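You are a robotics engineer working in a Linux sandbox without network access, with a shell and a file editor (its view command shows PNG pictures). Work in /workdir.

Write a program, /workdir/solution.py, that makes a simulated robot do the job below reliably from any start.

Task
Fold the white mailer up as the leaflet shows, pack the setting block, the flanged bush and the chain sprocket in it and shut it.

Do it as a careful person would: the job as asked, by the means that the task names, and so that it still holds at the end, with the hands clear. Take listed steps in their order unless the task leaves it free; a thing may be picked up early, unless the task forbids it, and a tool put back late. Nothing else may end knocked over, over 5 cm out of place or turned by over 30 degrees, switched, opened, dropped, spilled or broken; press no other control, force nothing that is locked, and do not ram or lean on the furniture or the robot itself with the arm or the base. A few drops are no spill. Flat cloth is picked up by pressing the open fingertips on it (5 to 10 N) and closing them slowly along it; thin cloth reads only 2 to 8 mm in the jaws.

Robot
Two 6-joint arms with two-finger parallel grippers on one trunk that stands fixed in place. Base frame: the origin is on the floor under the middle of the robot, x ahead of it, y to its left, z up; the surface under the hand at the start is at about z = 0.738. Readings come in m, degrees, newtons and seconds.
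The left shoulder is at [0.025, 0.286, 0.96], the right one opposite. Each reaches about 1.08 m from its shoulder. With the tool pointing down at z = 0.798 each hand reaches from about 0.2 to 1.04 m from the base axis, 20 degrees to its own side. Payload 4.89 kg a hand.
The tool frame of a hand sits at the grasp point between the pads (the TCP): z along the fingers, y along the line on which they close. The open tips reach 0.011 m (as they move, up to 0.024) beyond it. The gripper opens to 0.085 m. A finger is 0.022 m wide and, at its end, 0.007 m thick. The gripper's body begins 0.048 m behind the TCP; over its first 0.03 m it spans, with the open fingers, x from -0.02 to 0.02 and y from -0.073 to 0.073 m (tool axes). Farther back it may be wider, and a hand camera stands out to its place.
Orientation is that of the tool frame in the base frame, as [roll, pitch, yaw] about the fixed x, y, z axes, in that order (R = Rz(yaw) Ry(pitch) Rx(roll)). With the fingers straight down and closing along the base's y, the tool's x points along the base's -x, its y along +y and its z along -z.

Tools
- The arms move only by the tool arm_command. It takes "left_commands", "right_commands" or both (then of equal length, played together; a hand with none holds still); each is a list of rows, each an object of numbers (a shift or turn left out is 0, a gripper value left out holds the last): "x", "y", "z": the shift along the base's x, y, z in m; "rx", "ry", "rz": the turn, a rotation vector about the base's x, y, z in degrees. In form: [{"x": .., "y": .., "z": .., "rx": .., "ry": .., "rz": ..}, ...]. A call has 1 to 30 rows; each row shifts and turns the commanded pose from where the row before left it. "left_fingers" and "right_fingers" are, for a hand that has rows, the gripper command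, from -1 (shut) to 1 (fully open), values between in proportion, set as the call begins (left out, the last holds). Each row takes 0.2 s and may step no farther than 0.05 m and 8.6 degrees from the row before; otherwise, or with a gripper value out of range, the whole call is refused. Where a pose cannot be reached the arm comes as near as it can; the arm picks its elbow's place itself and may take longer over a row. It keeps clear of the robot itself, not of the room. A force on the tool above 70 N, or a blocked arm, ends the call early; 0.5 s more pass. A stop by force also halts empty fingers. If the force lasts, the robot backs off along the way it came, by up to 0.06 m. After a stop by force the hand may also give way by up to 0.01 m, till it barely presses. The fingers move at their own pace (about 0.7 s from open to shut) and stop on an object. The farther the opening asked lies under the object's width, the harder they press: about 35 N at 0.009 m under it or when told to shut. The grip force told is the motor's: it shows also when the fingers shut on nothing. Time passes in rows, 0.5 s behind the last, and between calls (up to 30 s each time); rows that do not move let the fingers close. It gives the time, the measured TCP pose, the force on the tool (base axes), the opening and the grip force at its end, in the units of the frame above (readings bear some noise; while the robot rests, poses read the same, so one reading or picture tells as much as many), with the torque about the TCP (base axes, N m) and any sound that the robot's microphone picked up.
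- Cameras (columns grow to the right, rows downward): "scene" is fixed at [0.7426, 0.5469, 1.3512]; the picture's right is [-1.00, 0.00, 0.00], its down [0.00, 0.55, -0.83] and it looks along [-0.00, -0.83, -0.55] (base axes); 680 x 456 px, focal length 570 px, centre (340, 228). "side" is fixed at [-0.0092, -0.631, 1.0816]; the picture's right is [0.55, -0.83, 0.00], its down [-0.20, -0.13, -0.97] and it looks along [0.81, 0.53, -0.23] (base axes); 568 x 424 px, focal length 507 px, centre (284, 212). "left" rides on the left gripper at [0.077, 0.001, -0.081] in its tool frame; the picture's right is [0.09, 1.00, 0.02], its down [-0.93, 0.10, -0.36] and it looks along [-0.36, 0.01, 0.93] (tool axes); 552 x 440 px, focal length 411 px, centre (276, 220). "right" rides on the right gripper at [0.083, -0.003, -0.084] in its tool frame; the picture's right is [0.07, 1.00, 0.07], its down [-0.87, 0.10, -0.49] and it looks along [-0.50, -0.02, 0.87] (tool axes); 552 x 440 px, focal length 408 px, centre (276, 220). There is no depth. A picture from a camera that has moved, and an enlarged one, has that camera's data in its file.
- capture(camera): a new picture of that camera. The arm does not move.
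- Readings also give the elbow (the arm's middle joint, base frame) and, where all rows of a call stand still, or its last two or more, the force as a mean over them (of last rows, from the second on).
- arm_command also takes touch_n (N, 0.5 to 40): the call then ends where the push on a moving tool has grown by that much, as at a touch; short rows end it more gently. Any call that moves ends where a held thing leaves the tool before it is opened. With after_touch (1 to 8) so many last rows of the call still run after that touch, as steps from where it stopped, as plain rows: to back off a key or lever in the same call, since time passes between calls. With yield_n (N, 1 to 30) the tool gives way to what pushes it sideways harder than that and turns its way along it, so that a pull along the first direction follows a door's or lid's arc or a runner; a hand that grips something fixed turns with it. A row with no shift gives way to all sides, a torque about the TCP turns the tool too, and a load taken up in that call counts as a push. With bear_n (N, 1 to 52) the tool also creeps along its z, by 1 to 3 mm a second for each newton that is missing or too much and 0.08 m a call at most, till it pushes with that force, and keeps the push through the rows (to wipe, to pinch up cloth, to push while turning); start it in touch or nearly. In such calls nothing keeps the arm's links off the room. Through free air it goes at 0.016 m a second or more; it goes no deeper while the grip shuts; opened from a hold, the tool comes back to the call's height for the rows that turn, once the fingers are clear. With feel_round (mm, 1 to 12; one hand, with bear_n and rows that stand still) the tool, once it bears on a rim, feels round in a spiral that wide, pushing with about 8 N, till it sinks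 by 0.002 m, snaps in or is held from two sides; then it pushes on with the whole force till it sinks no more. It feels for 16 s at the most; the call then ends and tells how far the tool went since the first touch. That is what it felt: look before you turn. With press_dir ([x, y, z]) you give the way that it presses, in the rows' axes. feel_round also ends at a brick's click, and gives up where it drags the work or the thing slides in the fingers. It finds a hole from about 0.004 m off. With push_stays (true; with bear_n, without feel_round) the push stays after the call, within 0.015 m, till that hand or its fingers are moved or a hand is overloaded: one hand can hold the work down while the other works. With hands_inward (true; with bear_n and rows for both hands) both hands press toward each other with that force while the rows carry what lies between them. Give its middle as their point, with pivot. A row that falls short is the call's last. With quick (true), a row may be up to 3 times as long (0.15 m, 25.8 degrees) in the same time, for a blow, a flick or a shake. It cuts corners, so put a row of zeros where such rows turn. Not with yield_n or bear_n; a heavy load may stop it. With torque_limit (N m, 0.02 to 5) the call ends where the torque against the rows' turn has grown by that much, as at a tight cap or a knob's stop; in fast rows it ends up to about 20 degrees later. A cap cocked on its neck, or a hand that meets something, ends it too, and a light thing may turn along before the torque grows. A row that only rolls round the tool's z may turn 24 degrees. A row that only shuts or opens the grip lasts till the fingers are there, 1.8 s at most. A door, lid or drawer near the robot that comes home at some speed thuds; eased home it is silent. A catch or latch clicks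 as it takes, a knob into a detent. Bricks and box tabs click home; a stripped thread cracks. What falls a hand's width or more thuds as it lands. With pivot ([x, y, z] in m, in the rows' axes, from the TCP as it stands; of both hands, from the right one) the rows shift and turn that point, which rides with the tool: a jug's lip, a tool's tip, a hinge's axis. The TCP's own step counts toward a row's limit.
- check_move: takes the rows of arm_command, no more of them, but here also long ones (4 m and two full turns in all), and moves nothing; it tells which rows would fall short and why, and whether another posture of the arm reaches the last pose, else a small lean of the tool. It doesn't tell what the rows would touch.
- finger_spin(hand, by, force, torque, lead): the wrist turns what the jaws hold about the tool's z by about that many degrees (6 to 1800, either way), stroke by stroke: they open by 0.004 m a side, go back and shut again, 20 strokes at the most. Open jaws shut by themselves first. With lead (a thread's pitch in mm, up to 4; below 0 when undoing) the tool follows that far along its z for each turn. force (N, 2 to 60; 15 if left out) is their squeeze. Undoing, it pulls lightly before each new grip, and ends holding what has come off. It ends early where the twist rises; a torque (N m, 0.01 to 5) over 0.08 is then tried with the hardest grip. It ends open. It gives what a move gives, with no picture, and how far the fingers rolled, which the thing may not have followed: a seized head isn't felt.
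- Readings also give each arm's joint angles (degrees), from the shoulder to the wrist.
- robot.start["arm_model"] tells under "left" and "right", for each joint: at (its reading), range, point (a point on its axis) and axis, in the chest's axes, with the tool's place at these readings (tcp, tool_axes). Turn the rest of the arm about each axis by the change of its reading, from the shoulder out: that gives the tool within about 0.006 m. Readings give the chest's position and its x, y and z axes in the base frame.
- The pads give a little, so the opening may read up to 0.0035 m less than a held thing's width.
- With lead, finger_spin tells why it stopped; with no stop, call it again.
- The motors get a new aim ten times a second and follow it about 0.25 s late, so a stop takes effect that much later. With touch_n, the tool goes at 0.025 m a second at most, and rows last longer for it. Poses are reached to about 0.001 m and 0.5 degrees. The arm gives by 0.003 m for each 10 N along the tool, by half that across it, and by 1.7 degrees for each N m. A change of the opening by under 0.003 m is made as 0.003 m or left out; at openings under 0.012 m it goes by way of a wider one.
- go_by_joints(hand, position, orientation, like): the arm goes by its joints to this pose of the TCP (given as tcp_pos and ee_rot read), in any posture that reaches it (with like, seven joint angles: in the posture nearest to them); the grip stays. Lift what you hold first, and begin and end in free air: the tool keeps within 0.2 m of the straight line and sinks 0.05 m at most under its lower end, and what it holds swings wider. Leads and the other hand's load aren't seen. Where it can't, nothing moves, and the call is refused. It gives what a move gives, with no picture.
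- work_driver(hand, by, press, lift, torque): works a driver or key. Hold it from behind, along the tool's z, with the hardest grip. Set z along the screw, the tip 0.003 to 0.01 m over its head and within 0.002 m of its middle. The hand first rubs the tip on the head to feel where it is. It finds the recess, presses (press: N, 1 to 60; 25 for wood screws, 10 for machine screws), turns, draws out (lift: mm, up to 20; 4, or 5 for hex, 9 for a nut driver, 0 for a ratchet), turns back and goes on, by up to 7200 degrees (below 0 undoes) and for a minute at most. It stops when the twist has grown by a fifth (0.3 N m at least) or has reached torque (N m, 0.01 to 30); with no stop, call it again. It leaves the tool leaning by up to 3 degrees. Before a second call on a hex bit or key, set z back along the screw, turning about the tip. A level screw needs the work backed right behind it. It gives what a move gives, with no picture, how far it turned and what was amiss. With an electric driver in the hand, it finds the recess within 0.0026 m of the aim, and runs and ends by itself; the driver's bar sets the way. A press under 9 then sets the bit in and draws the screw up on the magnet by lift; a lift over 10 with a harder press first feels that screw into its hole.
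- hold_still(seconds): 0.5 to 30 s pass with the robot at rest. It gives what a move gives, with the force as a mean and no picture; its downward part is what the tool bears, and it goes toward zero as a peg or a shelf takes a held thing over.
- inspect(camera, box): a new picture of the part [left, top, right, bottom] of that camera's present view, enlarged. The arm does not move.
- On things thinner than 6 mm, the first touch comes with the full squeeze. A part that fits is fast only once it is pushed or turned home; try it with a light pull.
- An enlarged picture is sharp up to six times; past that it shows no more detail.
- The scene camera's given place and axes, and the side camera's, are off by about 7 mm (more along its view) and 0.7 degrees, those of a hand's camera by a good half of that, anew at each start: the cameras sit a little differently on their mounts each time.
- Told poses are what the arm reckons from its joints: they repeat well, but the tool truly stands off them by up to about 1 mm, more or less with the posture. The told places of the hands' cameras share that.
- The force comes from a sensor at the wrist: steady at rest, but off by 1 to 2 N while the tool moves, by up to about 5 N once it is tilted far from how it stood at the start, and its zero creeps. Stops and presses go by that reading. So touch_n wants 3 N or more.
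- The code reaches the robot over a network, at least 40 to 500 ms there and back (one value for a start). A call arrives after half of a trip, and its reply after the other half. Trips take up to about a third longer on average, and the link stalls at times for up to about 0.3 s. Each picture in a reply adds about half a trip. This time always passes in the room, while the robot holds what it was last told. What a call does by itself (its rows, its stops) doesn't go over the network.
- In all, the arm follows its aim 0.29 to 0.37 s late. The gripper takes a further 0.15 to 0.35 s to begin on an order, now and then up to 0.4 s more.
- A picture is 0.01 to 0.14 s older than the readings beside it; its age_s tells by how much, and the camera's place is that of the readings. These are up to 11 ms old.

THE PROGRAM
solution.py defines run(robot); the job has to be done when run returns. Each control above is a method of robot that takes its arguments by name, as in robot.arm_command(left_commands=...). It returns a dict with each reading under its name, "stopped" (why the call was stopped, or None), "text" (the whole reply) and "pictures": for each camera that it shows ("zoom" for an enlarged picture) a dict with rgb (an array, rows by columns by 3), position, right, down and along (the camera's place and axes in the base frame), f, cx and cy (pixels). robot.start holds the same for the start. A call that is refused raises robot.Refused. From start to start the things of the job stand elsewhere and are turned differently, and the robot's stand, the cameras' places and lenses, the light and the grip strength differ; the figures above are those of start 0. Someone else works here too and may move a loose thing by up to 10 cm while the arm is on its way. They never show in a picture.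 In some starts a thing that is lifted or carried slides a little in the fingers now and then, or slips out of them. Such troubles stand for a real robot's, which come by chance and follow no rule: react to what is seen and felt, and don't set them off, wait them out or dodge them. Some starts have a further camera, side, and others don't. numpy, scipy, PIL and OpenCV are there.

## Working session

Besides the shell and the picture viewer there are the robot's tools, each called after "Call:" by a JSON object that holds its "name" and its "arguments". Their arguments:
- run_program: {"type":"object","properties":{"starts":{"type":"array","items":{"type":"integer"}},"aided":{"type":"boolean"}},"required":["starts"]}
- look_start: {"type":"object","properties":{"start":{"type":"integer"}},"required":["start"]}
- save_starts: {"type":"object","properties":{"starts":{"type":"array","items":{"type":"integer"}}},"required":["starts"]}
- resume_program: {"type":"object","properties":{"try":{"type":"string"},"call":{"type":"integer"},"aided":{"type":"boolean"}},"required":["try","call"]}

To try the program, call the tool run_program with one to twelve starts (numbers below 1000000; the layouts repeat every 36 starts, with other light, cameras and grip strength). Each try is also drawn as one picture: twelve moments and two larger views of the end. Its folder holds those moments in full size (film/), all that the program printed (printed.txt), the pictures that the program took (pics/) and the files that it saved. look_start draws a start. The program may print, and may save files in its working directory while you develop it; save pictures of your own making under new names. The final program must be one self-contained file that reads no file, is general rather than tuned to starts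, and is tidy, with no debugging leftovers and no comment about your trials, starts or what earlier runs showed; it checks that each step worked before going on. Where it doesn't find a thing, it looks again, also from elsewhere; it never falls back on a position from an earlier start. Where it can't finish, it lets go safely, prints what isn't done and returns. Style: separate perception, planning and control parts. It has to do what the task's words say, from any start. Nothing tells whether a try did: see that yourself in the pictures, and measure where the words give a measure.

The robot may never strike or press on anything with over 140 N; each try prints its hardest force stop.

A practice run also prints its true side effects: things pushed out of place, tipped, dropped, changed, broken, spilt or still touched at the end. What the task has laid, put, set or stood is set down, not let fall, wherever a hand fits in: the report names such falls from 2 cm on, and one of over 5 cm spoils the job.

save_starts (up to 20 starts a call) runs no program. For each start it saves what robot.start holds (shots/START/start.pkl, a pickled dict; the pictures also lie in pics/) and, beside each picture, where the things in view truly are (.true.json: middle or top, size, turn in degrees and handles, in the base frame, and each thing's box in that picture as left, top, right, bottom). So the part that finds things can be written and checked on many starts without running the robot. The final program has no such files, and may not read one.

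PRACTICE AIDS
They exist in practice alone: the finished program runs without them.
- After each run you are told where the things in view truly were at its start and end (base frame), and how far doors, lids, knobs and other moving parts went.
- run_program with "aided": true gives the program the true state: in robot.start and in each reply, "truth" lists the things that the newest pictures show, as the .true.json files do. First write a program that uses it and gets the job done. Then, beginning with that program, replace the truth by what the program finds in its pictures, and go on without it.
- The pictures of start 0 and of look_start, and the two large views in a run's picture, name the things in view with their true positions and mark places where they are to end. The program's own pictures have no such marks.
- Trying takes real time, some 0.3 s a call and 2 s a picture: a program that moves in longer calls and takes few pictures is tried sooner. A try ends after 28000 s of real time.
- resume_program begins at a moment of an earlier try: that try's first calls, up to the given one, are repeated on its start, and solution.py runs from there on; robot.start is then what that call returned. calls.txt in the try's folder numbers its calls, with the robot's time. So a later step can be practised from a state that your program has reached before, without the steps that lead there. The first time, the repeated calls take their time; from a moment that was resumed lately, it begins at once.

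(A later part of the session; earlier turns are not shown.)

View /workdir/w/a.png

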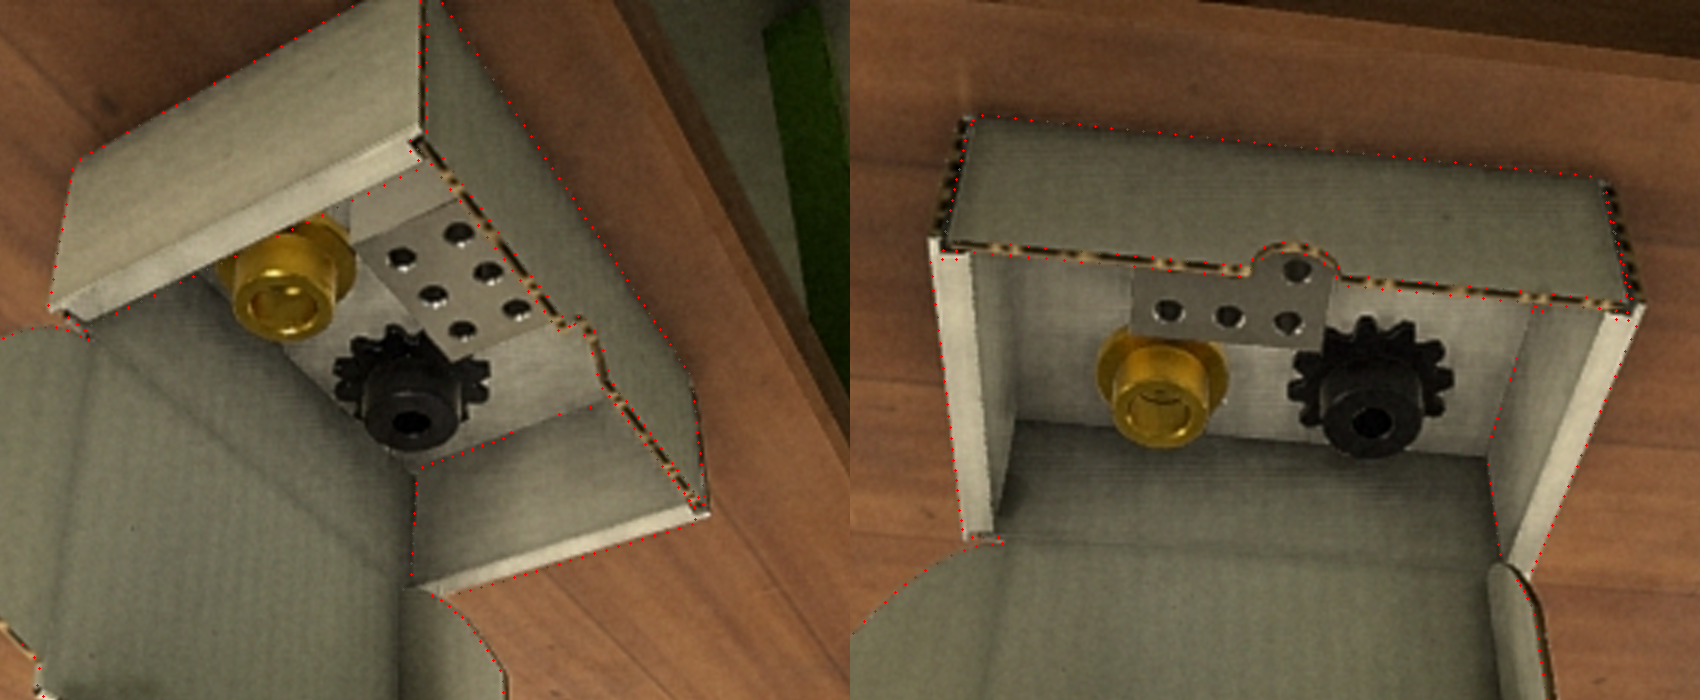

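```bash
cd /workdir && wc -l src/*.py && cat src/a_geometry.py src/b1_shapes.py
```

```text
  123 src/a_geometry.py
  101 src/b1_shapes.py
  286 src/b2_vision.py
  178 src/b3_things.py
   72 src/c0_arm.py
  354 src/c1_plans.py
  174 src/d_control.py
  641 src/e_job.py
  107 src/z_debug.py
 2036 total
"""Fold the white mailer, pack the three parts in it and shut it.

Lengths are in millimetres and angles in degrees. A pose is a 4x4 matrix. A hand's pose has
the tool's axes and its origin between the tips of the shut fingers.

The mailer's frame lies on the bench under the middle of its base: x to its right, y from the
front wall toward the lid. The bench's frame lies on its front edge: x along it, y inward.
"""
import itertools

import cv2
import numpy as np
from scipy.spatial.transform import Rotation

# ======================================================================================
# Geometry
# ======================================================================================

X, Y, Z = np.eye(3)
TIP = 24.0  # shut fingertips beyond the TCP


class Trouble(Exception):
    """A step did not work."""


class Slipped(Trouble):
    """A held part left the fingers."""


def unit(vectors):
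    vectors = np.asarray(vectors, float)
    return vectors / (np.linalg.norm(vectors, axis=-1, keepdims=True) + 1e-12)


def cos_sin(angle):
    return np.cos(np.radians(angle)), np.sin(np.radians(angle))


def wrap(angle, period=360.0):
    return (angle + period / 2) % period - period / 2


def pose(axes, origin):
    matrix = np.eye(4)
    matrix[:3, :3], matrix[:3, 3] = axes, origin
    return matrix


def shift(x, y, z):
    return pose(np.eye(3), (x, y, z))


def rotation(vector):
    return cv2.Rodrigues(np.radians(np.asarray(vector, float)))[0]


def turn(axis, angle, through=(0, 0, 0)):
    axes = rotation(unit(axis) * angle)
    return pose(axes, np.asarray(through) - axes @ through)


def level(x, y, z, yaw):
    return pose(rotation(Z * yaw), (x, y, z))


def yaw_of(frame):
    return np.degrees(np.arctan2(frame[1, 0], frame[0, 0]))


def apply(frame, points):
    return np.asarray(points, float) @ frame[:3, :3].T + frame[:3, 3]


def inverse(frame):
    return np.linalg.inv(frame)


def rigid(frame):
    return pose(frame[:3, :3] / np.linalg.norm(frame[:3, 0]), frame[:3, 3])


def difference(start, end):
    """The shift and the rotation vector that lead from one pose to another."""
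    turned = Rotation.from_matrix(rigid(end)[:3, :3] @ rigid(start)[:3, :3].T)
    return end[:3, 3] - start[:3, 3], turned.as_rotvec(degrees=True)


def between(start, end, share):
    moved, turned = difference(start, end)
    return pose(rotation(turned * share) @ start[:3, :3], start[:3, 3] + moved * share)


def steps(first, last, step):
    return np.linspace(first, last, int(np.ceil(abs(last - first) / step)) + 1)


def at_height(points, z):
    points = np.asarray(points, float)
    return np.concatenate([points, np.full(points.shape[:-1] + (1,), float(z))], -1)


def tool(point, along, camera_side, contact=(0, 0, 0)):
    """The hand's pose that points `along` and puts its own point `contact` on `point`."""
    z = unit(along)
    x = unit(camera_side - z * (z @ camera_side))
    axes = np.stack([x, np.cross(z, x), z], 1)
    return pose(axes, np.asarray(point, float) - axes @ contact)


def backed(hand_pose, distance):
    return hand_pose @ shift(0, 0, -distance)


def raised(hand_pose, height):
    return shift(0, 0, height) @ hand_pose


def tip_level(opening):
    """The z of the fingertips in the hand's frame: the linkage draws them back as it opens."""
    return np.sqrt(57.0 ** 2 - (opening / 2 - 6) ** 2) - 56.7


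# ======================================================================================
# Shapes of the mailer and of the hands
# ======================================================================================

CARD = 3.0
WALL_Y, EAR_X, SIDE_X, WING_X = 51.5, 80.0, 83.0, 72.0  # creases
LID_Z, LID_LENGTH = 51.0, 99.5


def mirrored(half):
    """The whole outline, from its right half."""
    return half + [(-x, y) for x, y in reversed(half) if x]


class Panel:
    """A piece of the flat blank between creases, hinged to its parent."""

    def __init__(self, parent, hinge, axis, outline):
        self.parent, self.hinge, self.axis = parent, np.array([*hinge, CARD / 2]), axis
        self.outline = np.array(outline, float)
        if cv2.contourArea(self.outline.astype("f4"), True) < 0:
            self.outline = self.outline[::-1]
        points, outward = [], []
        for a, b in zip(self.outline, np.roll(self.outline, -1, 0)):
            count = max(1, round(np.linalg.norm(b - a) / 4))
            points += [a + (b - a) * (k + 0.5) / count for k in range(count)]
            outward += [unit([b[1] - a[1], a[0] - b[0]])] * count
        self.rim, self.outward = np.array(points), np.array(outward)


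def cut_panels():
    panels = {
        "base": Panel(None, (0, 0), X, mirrored([(83, -51.5), (83, 51.5)])),
        "front": Panel("base", (0, -WALL_Y), -X, mirrored(
            [(0, -89.5), (5.5, -91), (9.5, -95), (11, -100.5), (80.5, -100.5), (80.5, -51.5)])),
        "back": Panel("base", (0, WALL_Y), X, mirrored([(80.5, 51.5), (80.5, 101)])),
        "lid": Panel("back", (0, 101), X, mirrored([(73, 101), (73, 200.5)])),
        "flap": Panel("lid", (0, 200.5), X, mirrored(
            [(67.5, 200.5), (67.5, 221), (66, 229), (61, 236.5), (54, 241.3), (46, 243)])),
    }
    ear = [(80.5, 54.8), (123.5, 54.8), (127.5, 58.8), (127.5, 82.3), (102.5, 96.5), (80.5, 98.5)]
    wing = [(73, 103.3), (78.5, 104.3), (85, 107.8), (92, 114), (99, 122.5), (105.5, 133),
            (112, 145.3), (112, 179.5), (73, 193.3)]
    for side in (-1, 1):
        for name, parent, hinge, outline in (
                ("front ear", "front", EAR_X, [(x, -y) for x, y in ear]),
                ("back ear", "back", EAR_X, ear),
                ("wing", "lid", WING_X, wing),
                ("outer", "base", SIDE_X, [(83, -53), (133, -53), (133, 53), (83, 53)]),
                ("top", ("outer", side), 133, [(133, -49), (139, -49), (139, 49), (133, 49)]),
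                ("inner", ("top", side), 139, [(139, -49), (186.3, -46), (186.3, -10), (189.3, -8),
                                               (189.3, 8), (186.3, 10), (186.3, 46), (139, 49)])):
            panels[name, side] = Panel(parent, (side * hinge, 0), -side * Y,
                                       np.array(outline) * (side, 1))
    return panels


def within(outline, points):
    """How deep each point lies inside an outline; negative outside."""
    contour = np.asarray(outline, "f4")
    return np.array([cv2.pointPolygonTest(contour, (float(p[0]), float(p[1])), True)
                     for p in points])


PANELS = cut_panels()
CUT_EDGES = {name: np.max([within(other.outline, panel.rim + 0.8 * panel.outward)
                           for other in PANELS.values()], 0) < 0 for name, panel in PANELS.items()}
BLANK = np.array(mirrored(
    [(0, -89.5), (11, -100.5), (80.5, -100.5), (102.5, -96.5), (127.5, -82.3), (127.5, -53),
     (186.3, -46), (189.3, 0), (186.3, 46), (127.5, 53), (127.5, 82.3), (102.5, 96.5), (73, 102),
     (92, 114), (112, 145.3), (112, 179.5), (73, 193.3), (67.5, 221), (61, 236.5), (46, 243)]))


def panel_frames(frame, folds):
    """Each panel's pose, for the mailer's frame and the angles of its creases."""
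    frames = {None: frame}
    for name, panel in PANELS.items():
        frames[name] = frames[panel.parent]
        if folds.get(name):
            frames[name] = frames[name] @ turn(panel.axis, folds[name], panel.hinge)
    return frames


def corners(xs, ys, zs):
    return np.array(list(itertools.product(xs, ys, zs)), float)


def finger_bodies(opening):
    """Convex pieces that hold the fingers, as points in the hand's frame."""
    face, tip = opening / 2, tip_level(opening)
    pad = corners((-11, 11), (face, face + 9), (tip, tip - 38))
    joint = corners((-14, 14), (face, face + 31), (tip - 44, tip - 58))
    link = np.vstack([joint, corners((-20, 20), (0, 70), (-88, -100))])
    pieces = [pad, np.vstack([pad * (1, 1, 0) + (0, 0, tip - 22), joint]), link]
    return [piece * (1, side, 1) for side in (-1, 1) for piece in pieces]


WRIST_BODIES = [corners((-38, 38), (-38, 38), (-75, -310)),
                corners((-55, 100), (-22, 22), (-104, -145))]
```

```bash
cd /workdir && cat src/b2_vision.py
```

```text
# ======================================================================================
# Perception
# ======================================================================================

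def told_pose(picture):
    axes = np.stack([picture["right"], picture["down"], picture["along"]], 1)
    return pose(Rotation.from_matrix(axes).as_matrix(), np.array(picture["position"]) * 1000)


def blur(image, sigma):
    return cv2.GaussianBlur(np.asarray(image, "f4"), (0, 0), sigma)


def sample(image, pixels):
    pixels = np.clip(pixels, -9, 9999).astype("f4")
    return cv2.remap(image, pixels[..., 0], pixels[..., 1], cv2.INTER_LINEAR)


class Camera:
    """A hand camera. Its `error` is a shift, a turn, and the pixels by which white card glares."""

    def __init__(self, mount):
        self.mount, self.error, self.wood = mount, np.zeros(7), None


class View:
    """A picture with the place it was taken from; `bodies` hide what lies behind them."""

    def __init__(self, picture, camera, bodies):
        self.camera, self.told = camera, told_pose(picture)
        self.focus, self.centre = picture["f"], np.array([picture["cx"], picture["cy"]]) - 0.5
        self.rgb = np.asarray(picture["rgb"], "f4")
        self.blue = blur(self.rgb[..., 2], 0.7)
        self.shades = np.log(blur(self.rgb, 0.7) + 10)
        hidden = np.zeros(self.rgb.shape[:2], "u1")
        for body in bodies:
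            ahead = body[apply(inverse(self.lens()), body)[:, 2] > 8]
            if len(ahead) > 2:
                cv2.fillConvexPoly(hidden, cv2.convexHull(self.project(ahead).astype("i4")), 1)
        self.clear = 1 - cv2.dilate(hidden, np.ones((31, 31), "u1")).astype("f4")

    def lens(self, error=None):
        error = self.camera.error if error is None else error
        return self.told @ pose(rotation(error[3:6]), error[:3])

    @property
    def eye(self):
        return self.lens()[:3, 3]

    def pixel_size(self, point):
        return np.linalg.norm(point - self.told[:3, 3]) / self.focus

    def project(self, points, error=None):
        seen = apply(inverse(self.lens(error)), points)
        return seen[..., :2] / np.maximum(seen[..., 2:], 1.0) * self.focus + self.centre


class Chart:
    """A raster over a rectangle of the floor plan, in the base's axes."""

    def __init__(self, low, high, cell):
        self.low, self.cell = np.array(low, float), cell
        self.places = np.stack(np.meshgrid(np.arange(low[0], high[0], cell),
                                           np.arange(low[1], high[1], cell)), -1)
        self.shape = self.places.shape[:2]

    def pixels(self, points):
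        return (np.asarray(points)[..., :2] - self.low) / self.cell

    def fill(self, outline):
        corners_16th = np.round(self.pixels(outline) * 16).astype("i4")
        return cv2.fillPoly(np.zeros(self.shape, "u1"), [corners_16th], 1, shift=4)

    def mosaic(self, views, z, feature):
        """The mean over the views of feature(view, shades, seen) on the plane at height z."""
        total, weight = 0.0, 0.0
        for view in views:
            pixels = view.project(at_height(self.places, z))
            seen = (sample(view.clear, pixels) > 0.99).astype("f4")
            values = np.atleast_3d(feature(view, sample(view.shades, pixels), seen))
            seen = cv2.erode(seen, np.ones((5, 5), "u1"))[..., None]
            total, weight = total + values * seen, weight + seen
        return (total / np.maximum(weight, 1)).astype("f4"), weight[..., 0] > 0


class Region:
    """An area on a chart. Called with points, it tells how deep they lie in it; negative outside."""

    def __init__(self, chart, mask):
        inside, outside = (cv2.distanceTransform(part.astype("u1"), cv2.DIST_L2, 5)
                           for part in (mask > 0, mask == 0))
        self.chart, self.depth = chart, chart.cell * (inside - outside)

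    def __call__(self, points):
        pixels = self.chart.pixels(points)
        found = sample(self.depth + 999, pixels[(None,) * (3 - pixels.ndim)]) - 999
        return found.reshape(pixels.shape[:-1])


def contrast(image, seen, sigma):
    return image - blur(image * seen, sigma) / np.maximum(blur(seen, sigma), 1e-3)


def correlate(image, kernel):
    return cv2.filter2D(image, -1, kernel.astype("f4"), borderType=cv2.BORDER_CONSTANT)


def peak(chart, score):
    row, column = np.unravel_index(np.argmax(score), score.shape)
    return (float(score[row, column]), *chart.places[row, column])


# ---- the mailer ----------------------------------------------------------------------

class Mailer:
    """Where the mailer is, how far its creases are folded, and how many of its edges' points the
    pictures did and did not bear out."""

    def __init__(self, frame, folds=(), hits=0, misses=0):
        self.frame, self.folds = frame, dict(folds)
        self.agreement, self.evidence = hits / max(hits + misses, 40), hits - misses


def find_blank(views, z):
    """The rough frame of the flat blank: its outline is matched at every place and turn."""
    chart, patch = Chart((300, -900), (1300, 900), 4.0), Chart((-280, -280), (281, 281), 4.0)
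    image, _ = chart.mosaic(views, z + CARD, lambda view, shades, seen: np.clip(
        contrast(shades[..., 2], seen, 3), -0.3, 0.3))
    found = []
    for yaw in range(0, 360, 3):
        shape = patch.fill(apply(turn(Z, yaw), at_height(BLANK, 0)))
        found.append((*peak(chart, correlate(image, blur(shape, 1) - blur(shape, 3))), yaw))
    _, x, y, yaw = max(found)
    return level(x, y, z, yaw)


def panel_edges(name, eye, fold):
    """The panel's cut edges, and its crease where that bounds it to the eye.

    Each comes as points, their outward ways and their tangents, in the panel's frame.
    """
    panel = PANELS[name]
    outward = at_height(panel.outward, 0)
    along = np.cross(Z, outward)
    points = at_height(panel.rim, CARD if eye[2] > CARD / 2 else 0)
    keep = CUT_EDGES[name] & (np.abs(unit(eye - points)[:, 2]) > 0.25)
    crease = at_height(panel.rim, CARD / 2)
    normals = unit(np.cross(along, eye - crease))
    normals *= np.sign(np.sum(normals * outward, 1, keepdims=True))
    c, s = cos_sin(fold)
    bounding = (~CUT_EDGES[name] & (np.sum(normals * (c * outward + s * Z), 1) < -0.1) & (fold > 30)
                & (np.linalg.norm(np.cross(crease - panel.hinge, panel.axis), axis=1) < 1.2))
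    crease += outward * np.sum((panel.hinge - crease) * outward, 1, keepdims=True)
    points[bounding], outward[bounding] = (crease + normals * CARD / 2)[bounding], normals[bounding]
    return np.stack([points, outward, along])[:, keep | bounding], bounding[keep | bounding]


class Edges:
    """Where card ends in a view of the mailer.

    An edge with other card behind it (`on_card`) is also where that card ends, the other way round.
    """

    def __init__(self, view, frame, folds):
        frames, self.of_panel, on_card = panel_frames(frame, folds), {}, []
        eyes = {name: apply(inverse(frames[name]), view.eye) for name in PANELS}
        for name, panel in PANELS.items():
            edges, on_crease = panel_edges(name, eyes[name], folds.get(name, 0.0))
            hidden, backed_up = np.zeros((2, len(on_crease)), bool)
            for other in PANELS.keys() - {name}:
                start, eye = apply(inverse(frames[other]) @ frames[name], edges[0]), eyes[other]
                share = (CARD / 2 - start[:, 2]) / (eye[2] - start[:, 2] + 1e-9)
                depth = within(PANELS[other].outline, start + share[:, None] * (eye - start))
                depth[on_crease & (other == panel.parent)] = -np.inf
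                hidden |= (depth > -3) & (share > 0) & (share < 1)
                backed_up |= (depth > 0) & (share < 0)
            points, outward, along = edges[:, backed_up & ~hidden]
            thick = (np.sum(outward * (eyes[name] - points), 1) > 0) & ~on_crease[backed_up & ~hidden]
            points[thick, 2] = CARD - points[thick, 2]
            self.of_panel[name] = np.hstack([edges[:, ~hidden], [points, -outward, along]])
            on_card += [backed_up[~hidden], np.ones(len(points), bool)]
        self.on_card = np.concatenate(on_card)

    def points(self, frames, out=0.0, ahead=0.0):
        return np.vstack([apply(frames[name], points + out * outward + ahead * along)
                          for name, (points, outward, along) in self.of_panel.items()])


def edge_offsets(view, pixels, normals, on_card, reach):
    """How far along each normal the card ends, whether that counts, and whether it is distinct.

    The card is brighter than all else; against other card an edge need not show.
    """
    offsets = np.arange(-np.ceil(reach) - 1.5, np.ceil(reach) + 1.6, 0.5)
    line = pixels[:, None] + offsets[None, :, None] * normals[:, None]
    across = normals[:, None, ::-1] * (1.2, -1.2)
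    profile = sum(sample(view.blue, line + k * across) for k in (-1, 0, 1)) / 3
    fall, offsets = profile[:, :-4] - profile[:, 4:], offsets[2:-2]
    best = 1 + np.argmax((fall * np.exp(-0.5 * (offsets / reach) ** 2))[:, 1:-1], 1)
    rows = np.arange(len(best))
    before, top, after = (fall[rows, best + k] for k in (-1, 0, 1))
    fine = np.clip(0.5 * (after - before) / np.maximum(2 * top - before - after, 1e-3), -1, 1)
    distinct = top > 4 + np.where(on_card, 0.07, 0.12) * profile[rows, best]
    counts = (sample(view.clear, line).min(1) > 0.99) & (distinct | ~on_card)
    return offsets[best] + 0.5 * fine, counts, distinct


def fit_mailer(views, guess, doubts, reaches=(8, 5, 3, 2, 1.5, 1.5)):
    """Move the mailer's model onto the card's edges in the views.

    `doubts` names what may change and by about how much: "x", "y", "z", "yaw", "size" (percent),
    a crease, or (camera, k) for the k-th entry of a camera's error.
    """
    keys, spread = list(doubts), np.array(list(doubts.values()), float)

    def unpack(values):
        change = dict(zip(keys, values))
        x, y, z, yaw, size = (change.get(key, 0.0) for key in ("x", "y", "z", "yaw", "size"))
        frame = guess.frame @ level(x, y, z, yaw) @ pose(np.eye(3) * (1 + size / 100), (0, 0, 0))
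        folds = {name: guess.folds.get(name, 0.0) + change.get(name, 0.0) for name in PANELS}
        errors = {view.camera: view.camera.error + [change.get((view.camera, k), 0.0)
                                                    for k in range(7)] for view in views}
        return frame, folds, errors

    def draw(values, rims, out=0.0, ahead=0.0):
        frame, folds, errors = unpack(values)
        frames = panel_frames(frame, folds)
        drawn = []
        for view, edges in zip(views, rims):
            error = errors[view.camera]
            grown = out + error[6] * view.pixel_size(frame[:3, 3])
            drawn.append(view.project(edges.points(frames, grown, ahead), error))
        return drawn

    values = np.zeros(len(keys))
    for reach in reaches:
        frame, folds, _ = unpack(values)
        rims = [Edges(view, frame, folds) for view in views]
        pixels = draw(values, rims)
        normals, found = [], []
        for view, edges, here, ahead, out in zip(views, rims, pixels, draw(values, rims, ahead=1),
                                                 draw(values, rims, out=1)):
            normal = unit((ahead - here)[:, ::-1] * (1, -1))
            normal *= np.sign(np.sum(normal * (out - here), 1, keepdims=True))
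            span = max(2.0, reach / view.pixel_size(frame[:3, 3]))
            normals.append(normal)
            found.append([*edge_offsets(view, here, normal, edges.on_card, span),
                          np.full(len(here), span)])
        offsets, seen, distinct, span = map(np.concatenate, zip(*found))
        pixels, normals = np.vstack(pixels), np.vstack(normals)
        jacobian = np.stack([np.sum((np.vstack(draw(values + nudge, rims)) - pixels) * normals, 1)
                             for nudge in np.eye(len(keys)) * 0.01], 1) / 0.01
        change = np.zeros(len(keys))
        for tolerance in (1.0, 0.6, 0.4, 0.25, 0.2, 0.2):
            misfit = offsets - jacobian @ change
            weight = 0.3 * (seen & distinct) / (1 + (misfit / (tolerance * span)) ** 2) ** 1.5
            change = np.linalg.solve((jacobian.T * weight) @ jacobian + np.diag(spread ** -2),
                                     (jacobian.T * weight) @ offsets - values / spread ** 2)
        values = values + change
    hits = np.sum(seen & distinct & (np.abs(misfit) < 0.6 * span))
    frame, folds, errors = unpack(values)
    for camera, error in errors.items():
        camera.error = error
    return Mailer(frame, folds, hits, seen.sum() - hits)


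def search_mailer(views, guess, reach, yaw_reach):
    """The mailer as guessed, slid and turned on the bench to where its edges suit the views best."""
    frames = panel_frames(guess.frame, guess.folds)
    turns = [turn(Z, yaw, guess.frame[:3, 3]) for yaw in steps(-yaw_reach, yaw_reach, 2)]
    offsets = corners(steps(-reach, reach, 3), steps(-reach, reach, 3), [0])
    scores = np.zeros((len(turns), len(offsets)))
    for view in views:
        edges = Edges(view, guess.frame, guess.folds)
        points, beyond = (edges.points(frames, out)[~edges.on_card][::2] for out in (0, 1))
        sigma = 2.5 / view.pixel_size(guess.frame[:3, 3])
        slopes = np.stack(np.gradient(blur(view.shades[..., 2], sigma))[::-1], 2) * sigma
        slopes *= view.clear[..., None] / (np.linalg.norm(slopes, axis=2, keepdims=True) + 0.1)
        for score, turned in zip(scores, turns):
            normals = unit(view.project(apply(turned, beyond)) - view.project(apply(turned, points)))
            pixels = view.project(apply(turned, points) + offsets[:, None])
            score -= np.sum(sample(slopes.astype("f4"), pixels) * normals, (1, 2))
    best_turn, best_offset = np.unravel_index(np.argmax(scores), scores.shape)
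    return Mailer(shift(*offsets[best_offset]) @ turns[best_turn] @ guess.frame, guess.folds)
```

```bash
cd /workdir && cat src/b3_things.py src/c0_arm.py src/d_control.py
```

```text
# ---- the bench -----------------------------------------------------------------------

def disc(radius):
    return cv2.getStructuringElement(cv2.MORPH_ELLIPSE, (2 * int(radius) + 1,) * 2)


def woodenness(view, shades, _seen):
    red, green, blue = np.moveaxis(blur(shades, 0.7) - view.camera.wood, 2, 0)
    distance = np.sqrt(((red + green + blue) / 1.0) ** 2 + ((red - green) / 0.045) ** 2
                       + ((red + green - 2 * blue) / 0.36) ** 2)
    return np.clip(2.6 - distance, 0, 1)


class Bench:
    """The wooden top round the blank, with its frame.

    `room` tells how far points are from where the top ends or something large stands on it,
    `bare` how far from anything that is neither wood nor the blank.
    """

    def __init__(self, views, blank):
        self.chart = chart = Chart((350, -900), (1300, 900), 2.5)
        z = blank[2, 3]
        card = chart.fill(apply(blank, at_height(BLANK, 0)))
        covered = cv2.dilate(card, disc(4)) > 0
        ring = (cv2.dilate(card, disc(24)) > 0) & ~covered
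        for camera in {view.camera for view in views}:
            shades, seen = chart.mosaic([view for view in views if view.camera is camera], z,
                                        lambda view, shades, seen: shades)
            camera.wood = np.median(shades[ring & seen], 0)
        wood = np.maximum(chart.mosaic(views, z, woodenness)[0][..., 0], covered)
        likely, sure = (cv2.morphologyEx((wood > share).astype("u1"), cv2.MORPH_OPEN, disc(3))
                        for share in (0.52, 0.7))
        top = cv2.morphologyEx(likely, cv2.MORPH_CLOSE, disc(2))
        outlines, _ = cv2.findContours(top, cv2.RETR_EXTERNAL, cv2.CHAIN_APPROX_SIMPLE)
        top = cv2.drawContours(top * 0, [max(outlines, key=cv2.contourArea)], 0, 1, cv2.FILLED)
        self.frame = self.front_edge(top & sure, covered, z)
        self.room = Region(chart, cv2.morphologyEx(top, cv2.MORPH_CLOSE, disc(20)))
        self.bare = Region(chart, top & likely)

    def front_edge(self, top, covered, z):
        rows, first = np.arange(len(top)), top.argmax(1)
        points = self.chart.places[rows, first][(first > 0) & ~covered[rows, first]]
        x, y = (points[np.abs(points[:, 1]) < 550] - (self.chart.cell / 2, 0)).T
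        if len(x) < 120:
            raise Trouble("the bench's front edge is not seen")
        lines = [np.polyfit(y[[k, k + 100]], x[[k, k + 100]], 1) for k in range(len(x) - 100)]
        line = max(lines, key=lambda line: np.sum(np.abs(np.polyval(line, y) - x) < 4))
        for _ in range(3):
            near = np.abs(np.polyval(line, y) - x) < 5
            line = np.polyfit(y[near], x[near], 1)
        return level(line[1], 0, z, -90 - np.degrees(np.arctan(line[0])))

    def depth_of(self, points):
        return apply(inverse(self.frame), points)[..., 1]


# ---- the parts -----------------------------------------------------------------------

def circle(radius, z, centre=(0, 0)):
    return at_height(np.stack(cos_sin(np.arange(0, 360, 10.0)), 1) * radius + centre, z)


def balanced(plus, minus):
    return plus / plus.sum() - minus / minus.sum()


class Part:
    """One of the things to pack. A kind of part tells what marks it out in a picture."""

    name, radius, grip_width, yaws, least_score = "", 0.0, 0.0, (0,), 0.0
    height = plane = 19.5

    def __init__(self):
        self.frame, self.size, self.packed = None, 1.0, False

    @property
    def place(self):
        return self.frame[:3, 3]

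    def match(self, views, chart, z, allowed, variants, eye):
        """The best (score, x, y, yaw, size, height), for a part seen from `eye` relative to it."""
        features, _ = chart.mosaic(views, z + self.plane,
                                   lambda *picture: self.feature(*picture, chart.cell))
        half = chart.cell * round(48 / chart.cell)
        patch, found = Chart((-half, -half), (half + 0.1, half + 0.1), chart.cell), []
        for yaw, size, height in variants:
            def draw(*outlines):
                points = apply(turn(Z, yaw), np.vstack(outlines) * (size, size, 1)) - eye
                points = eye + points * (self.plane - eye[2]) / points[:, 2:]
                return patch.fill(cv2.convexHull(points[:, :2].astype("f4"))[:, 0])
            kernels = np.atleast_3d(self.pattern(draw, height, chart.cell))
            score = sum(correlate(features[..., k], kernels[..., k]) for k in range(kernels.shape[2]))
            found.append((*peak(chart, score * allowed), yaw, size, height))
        return max(found)

    def find(self, views, bench, others, reach=None):
        """Look for the part, all over the bench or within reach of where it last was."""
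        z = bench.frame[2, 3]
        if reach is None:
            chart, eye = Chart((450, -750), (1200, 750), 1.5), Z * 1e5
        else:
            chart = Chart(self.place[:2] - reach - 45, self.place[:2] + reach + 45, 1.0)
            eye = views[0].eye - self.place
        allowed = bench.room(chart.places) > -10
        for other in others:
            if other is not self and other.frame is not None:
                allowed &= np.linalg.norm(chart.places - other.place[:2], axis=2) > 33
        score, x, y, yaw, size, _ = self.match(
            views, chart, z, allowed, itertools.product(self.yaws, (0.96, 1.04), [self.height]), eye)
        if reach is not None:
            yaws = yaw + np.arange(-6, 7, 2) if len(self.yaws) > 1 else self.yaws
            chart = Chart((x - 55, y - 55), (x + 55, y + 55), 0.5)
            score, x, y, yaw, size, _ = self.match(
                views, chart, z, np.linalg.norm(chart.places - (x, y), axis=2) < 12,
                itertools.product(yaws, (0.92, 0.96, 1.0, 1.04, 1.08), (18, self.height, 21)),
                views[0].eye - (x, y, z))
        self.score = score
        if score < self.least_score * (0.6 if reach is None else 1):
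            return False
        self.frame, self.size = level(x, y, z, yaw), size
        return True


class Sprocket(Part):
    """A black toothed disc under a hub."""

    name, radius, grip_width, least_score = "chain sprocket", 24.5, 30.0, 0.6
    plane = 8.0

    @staticmethod
    def feature(view, shades, _seen, _cell):
        return np.clip((view.camera.wood[0] - shades[..., 0] - 0.3) / 0.4, 0, 1)

    @staticmethod
    def pattern(draw, height, cell):
        body = draw(circle(22.5, 0), circle(22.5, 4)) | draw(circle(15, 0), circle(15, height))
        return balanced(body, cv2.dilate(body, disc(9 / cell)) - body)


class Block(Part):
    """A steel block with six holes."""

    name, radius, grip_width, least_score = "setting block", 34.0, 56.0, 0.36
    yaws, width = range(0, 180, 10), 38.0

    @staticmethod
    def feature(_view, shades, seen, cell):
        return np.clip(contrast(shades.mean(2), seen, 4 / cell), -0.4, 0.3)

    def pattern(self, draw, _height, _cell):
        holes = sum(draw(circle(3.8, self.height, (x, y))) for x in (-17, 0, 17) for y in (-9, 9))
        return balanced(draw(corners((-26, 26), (-17, 17), [self.height])) - holes, holes)


class Bush(Part):
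    """A brass tube on a flange: of the wood's colour, so it is told by its round edges."""

    name, radius, grip_width, least_score = "flanged bush", 20.0, 28.0, 0.42

    @staticmethod
    def slopes(image, sigma):
        """Per pixel, the squared slope of an image times the cosine and sine of twice its bearing."""
        dy, dx = np.gradient(np.atleast_3d(blur(image, sigma)), axis=(0, 1))
        return np.stack([(dx * dx - dy * dy).sum(2), (2 * dx * dy).sum(2)], 2)

    def feature(self, _view, shades, _seen, cell):
        slopes = self.slopes(shades, 0.7 / cell) / cell ** 2
        return slopes / (np.linalg.norm(slopes, axis=2, keepdims=True) + 0.08 ** 2)

    def pattern(self, draw, height, cell):
        tube = cv2.dilate(draw(circle(14, 3), circle(14, height)), disc(2 / cell))
        flange, rim, bore = (self.slopes(draw(circle(radius, z)), 0.8 / cell)
                             for radius, z in ((20, 3), (14, height), (9, height)))
        edges = flange * (1 - tube[..., None]) + rim + 2 * bore
        return edges / np.linalg.norm(edges, axis=2).sum()


# ======================================================================================
# Planning
# ======================================================================================

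class Arm:
    """An arm's kinematics, from the model that the robot tells."""

    MOVING = [0, 1, 3, 4, 5, 6]

    def __init__(self, model, chest):
        self.known = np.array(model["at"], float)[self.MOVING]
        self.limits = np.array(model["range"], float)[self.MOVING]
        self.points = (np.array(model["point"])[self.MOVING] + chest) * 1000
        self.axes = unit(np.array(model["axis"])[self.MOVING])
        self.hand = pose(Rotation.from_matrix(np.array(model["tool_axes"]).T).as_matrix(),
                         (np.array(model["tcp"]) + chest) * 1000) @ shift(0, 0, TIP)

    def forward(self, joints):
        """The hand's pose, and a point and the direction of each joint's axis."""
        frame, points, axes = np.eye(4), [], []
        for point, axis, angle in zip(self.points, self.axes, joints - self.known):
            points.append(apply(frame, point))
            axes.append(frame[:3, :3] @ axis)
            frame = frame @ turn(axis, angle, point)
        return frame @ self.hand, np.array(points), np.array(axes)

    def follow(self, goal, joints):
        """The joint angles near the given ones that reach the pose, and whether they do."""
        for _ in range(30):
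            reached, points, axes = self.forward(joints)
            moved, turned = difference(reached, goal)
            error = np.r_[moved, 300 * np.radians(turned)]
            if np.linalg.norm(error) < 0.5:
                return joints, True
            jacobian = np.vstack([np.cross(axes, reached[:3, 3] - points).T, 300 * axes.T])
            change = jacobian.T @ np.linalg.solve(jacobian @ jacobian.T + 10 * np.eye(6), error)
            joints = joints + np.degrees(change / max(1, np.abs(change).max() / 0.3))
        return joints, False

    def posture(self, goal, flipped=False):
        """Joint angles for the pose with the elbow up, or None if it is out of reach."""
        goal = rigid(goal)
        lean = np.cross(self.hand[:3, 2], goal[:3, 2])
        angle = np.degrees(np.arctan2(np.linalg.norm(lean), self.hand[:3, 2] @ goal[:3, 2]))
        unrolled = pose(rotation(unit(lean) * angle) @ self.hand[:3, :3], goal[:3, 3])
        joints = self.known
        for share in (0.34, 0.67, 1.0):
            joints, _ = self.follow(between(self.hand, unrolled, share), joints)
        roll = yaw_of(inverse(unrolled) @ goal) * np.sign(self.axes[5] @ self.hand[:3, 2])
        joints = joints + np.array([0, 0, 0, 0, 0, roll])
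        if flipped:
            joints = joints * (1, 1, 1, 1, -1, 1) + (0, 0, 0, -180, 0, 180)
        joints, reached = self.follow(goal, joints)
        joints[5] = wrap(joints[5])
        return joints if reached and self.slack(joints) > 0 else None

    def slack(self, joints):
        """How far the joint nearest to its end is from it."""
        return min((joints - self.limits[:, 0]).min(), (self.limits[:, 1] - joints).min())

    def reaches(self, *goals):
        """Whether all the poses are reached with some range to spare."""
        postures = (self.posture(goal) for goal in goals)
        return all(joints is not None and self.slack(joints) > 10 for joints in postures)

    def drawn_in(self, goal):
        """The pose, moved toward the shoulder as far as reach asks for."""
        inward = unit((self.points[0] - goal[:3, 3]) * (1, 1, 0))
        nearer = (shift(*inward * distance) @ goal for distance in range(0, 200, 15))
        return next((candidate for candidate in nearer if self.reaches(candidate)), goal)


# ======================================================================================
# Control
# ======================================================================================

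class Rig:
    """The link to the robot: turns paths of poses into rows and keeps the latest readings."""

    def __init__(self, robot):
        self.robot = robot
        self.reading = robot.start
        self.sounds = ""
        self.left, self.right = Hand(self, "left", -1), Hand(self, "right", 1)
        self.hands = (self.left, self.right)

    def on(self, side):
        return self.right if side > 0 else self.left

    def call(self, control, **arguments):
        try:
            reply = getattr(self.robot, control)(**arguments)
        except self.robot.Refused as refusal:
            raise Trouble(f"{control} was refused: {refusal}") from refusal
        if "left_tcp_pos" in reply:
            self.reading = reply
        self.sounds += str(reply.get("heard") or "")
        return reply

    def wait(self, seconds):
        self.call("hold_still", seconds=seconds)

    def move(self, paths, openings=None, step=30.0, turn_step=7.0, **options):
        """Lead each hand through its poses, the hands in step with one another."""
        hands = list(paths)
        rows, last = [], [hand.aim for hand in hands]
        for goal in zip(*paths.values()):
            goal = [rigid(p) for p in goal]
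            spans = [np.linalg.norm(difference(a, b), axis=1) for a, b in zip(last, goal)]
            count = max(1, int(np.ceil(np.max(np.array(spans) / (step, turn_step)))))
            rows += [[between(a, b, (k + 1) / count) for a, b in zip(last, goal)]
                     for k in range(count)]
            last = goal
        for hand, opening in (openings or {}).items():
            options[hand.name + "_fingers"] = float(np.clip(opening / 42.5 - 1, -1, 1))
        for first in range(0, len(rows), 30):
            batch = rows[first:first + 30]
            commands = {hand.name + "_commands": [hand.row_to(row[k]) for row in batch]
                        for k, hand in enumerate(hands)}
            reply = self.call("arm_command", **commands, **options)
            if not reply["stopped"] and "out of reach" not in reply["text"]:
                continue
            for hand in hands:
                hand.aim = hand.pose
            why = reply["stopped"] or "a pose is out of reach"
            if "left the tool" in why and any(hand.loaded for hand in hands):
                raise Slipped(why)
            if "left the tool" in why:
                gaps = [np.linalg.norm(difference(hands[0].aim, row[0])) for row in batch]
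                rest = rows[first + int(np.argmin(gaps)):]
                return self.move(dict(zip(hands, zip(*rest))), None, step, turn_step, **options)
            if "touch_n" in options and "force on the tool changed" in why:
                return True
            raise Trouble(why)
        return False


class Hand:
    """One arm with its gripper and camera. `side` is -1 for the left one, 1 for the right."""

    def __init__(self, rig, name, side):
        self.rig, self.name, self.side = rig, name, side
        self.arm = Arm(rig.reading["arm_model"][name], rig.reading["chest position"])
        self.aim = self.pose
        self.camera = Camera(inverse(self.pose) @ told_pose(rig.reading["pictures"][name]))
        self.loaded = False

    def read(self, what):
        return np.array(self.rig.reading[f"{self.name}_{what}"], float)

    @property
    def pose(self):
        axes = Rotation.from_euler("xyz", self.read("ee_rot"), degrees=True).as_matrix()
        return pose(axes, self.read("tcp_pos") * 1000) @ shift(0, 0, TIP)

    @property
    def opening(self):
        return float(self.read("gripper_width")) * 1000

    @property
    def joints(self):
        return self.read("joint angles")[Arm.MOVING]

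    @property
    def other(self):
        return self.rig.on(-self.side)

    def row_to(self, goal):
        moved, turned = difference(backed(self.aim, TIP), backed(goal, TIP))
        self.aim = goal
        return dict(zip(("x", "y", "z", "rx", "ry", "rz"), map(float, [*moved / 1000, *turned])))

    def move(self, *poses, opening=None, **options):
        return self.rig.move({self: poses}, None if opening is None else {self: opening}, **options)

    def settle(self):
        """In free air, take out what the hand stands off its aim."""
        goal, self.aim = self.aim, self.pose
        self.move(goal)

    def fly(self, goal, opening=None):
        """Go straight through free air, turning the way that the wrist's range allows."""
        goal, self.aim = rigid(goal), self.pose
        start, end = self.joints, self.arm.posture(goal)
        if end is None:
            raise Trouble(f"the {self.name} arm has no posture for a pose")
        shares = np.linspace(0, 1, int(np.abs(end - start).max() / 15) + 2)[1:-1]
        way = [pose(self.arm.forward(start + (end - start) * share)[0][:3, :3],
                    between(self.aim, goal, share)[:3, 3]) for share in shares]
        self.move(*way, goal, goal, opening=opening, step=45.0, turn_step=8.0)

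    def travel(self, goal, floor, opening=None):
        """Fly up to the height `floor`, over to the goal and down to it."""
        for way in (self.pose, goal):
            if way[2, 3] < floor - 5:
                self.fly(self.arm.drawn_in(raised(way, floor - way[2, 3])))
        self.fly(goal, opening)

    def swing(self, goal, flipped):
        """Go by the joints, to the posture with the wrist flipped over or to the usual one."""
        goal = rigid(goal)
        posture = self.arm.posture(goal, flipped)
        if posture is None:
            raise Trouble(f"the {self.name} arm has no posture for a pose")
        angles = Rotation.from_matrix(goal[:3, :3]).as_euler("xyz", degrees=True)
        self.rig.call("go_by_joints", hand=self.name, orientation=angles.tolist(),
                      position=(backed(goal, TIP)[:3, 3] / 1000).tolist(),
                      like=np.insert(posture, 2, 0.0).tolist())
        self.aim = self.pose

    def grip(self, opening):
        self.move(self.aim, opening=opening)
        return self.opening

    def press(self, force, rows=6):
        """Bear down with this force, and keep it while the other hand works."""
        self.move(*[self.aim] * rows, bear_n=force, press_dir=[0, 0, -1], push_stays=True)
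        self.aim = self.pose

    def sink(self, depth, most_force):
        """Go down against a resistance under which the arm gives; returns how far it went."""
        top = self.pose[2, 3]
        for _ in range(20):
            left = depth - (top - self.pose[2, 3])
            if left < 0.7 or self.read("force")[2] > most_force:
                break
            self.move(*[raised(self.aim, -min(left / 2.2, 3.5))] * 2)
        self.move(raised(self.aim, self.pose[2, 3] - self.aim[2, 3] - 1))
        return top - self.pose[2, 3]

    def lift(self, height):
        self.aim = self.pose
        self.move(raised(self.aim, height))

    def picture(self):
        picture = self.rig.call("capture", camera=self.name)["pictures"][self.name]
        hidden = [apply(self.pose, body) for body in finger_bodies(self.opening)]
        hidden += [apply(self.other.pose, body)
                   for body in finger_bodies(self.other.opening) + WRIST_BODIES]
        return View(picture, self.camera, hidden)

    def look(self, viewpoint):
        self.fly(viewpoint, 0)
        return self.picture()
```

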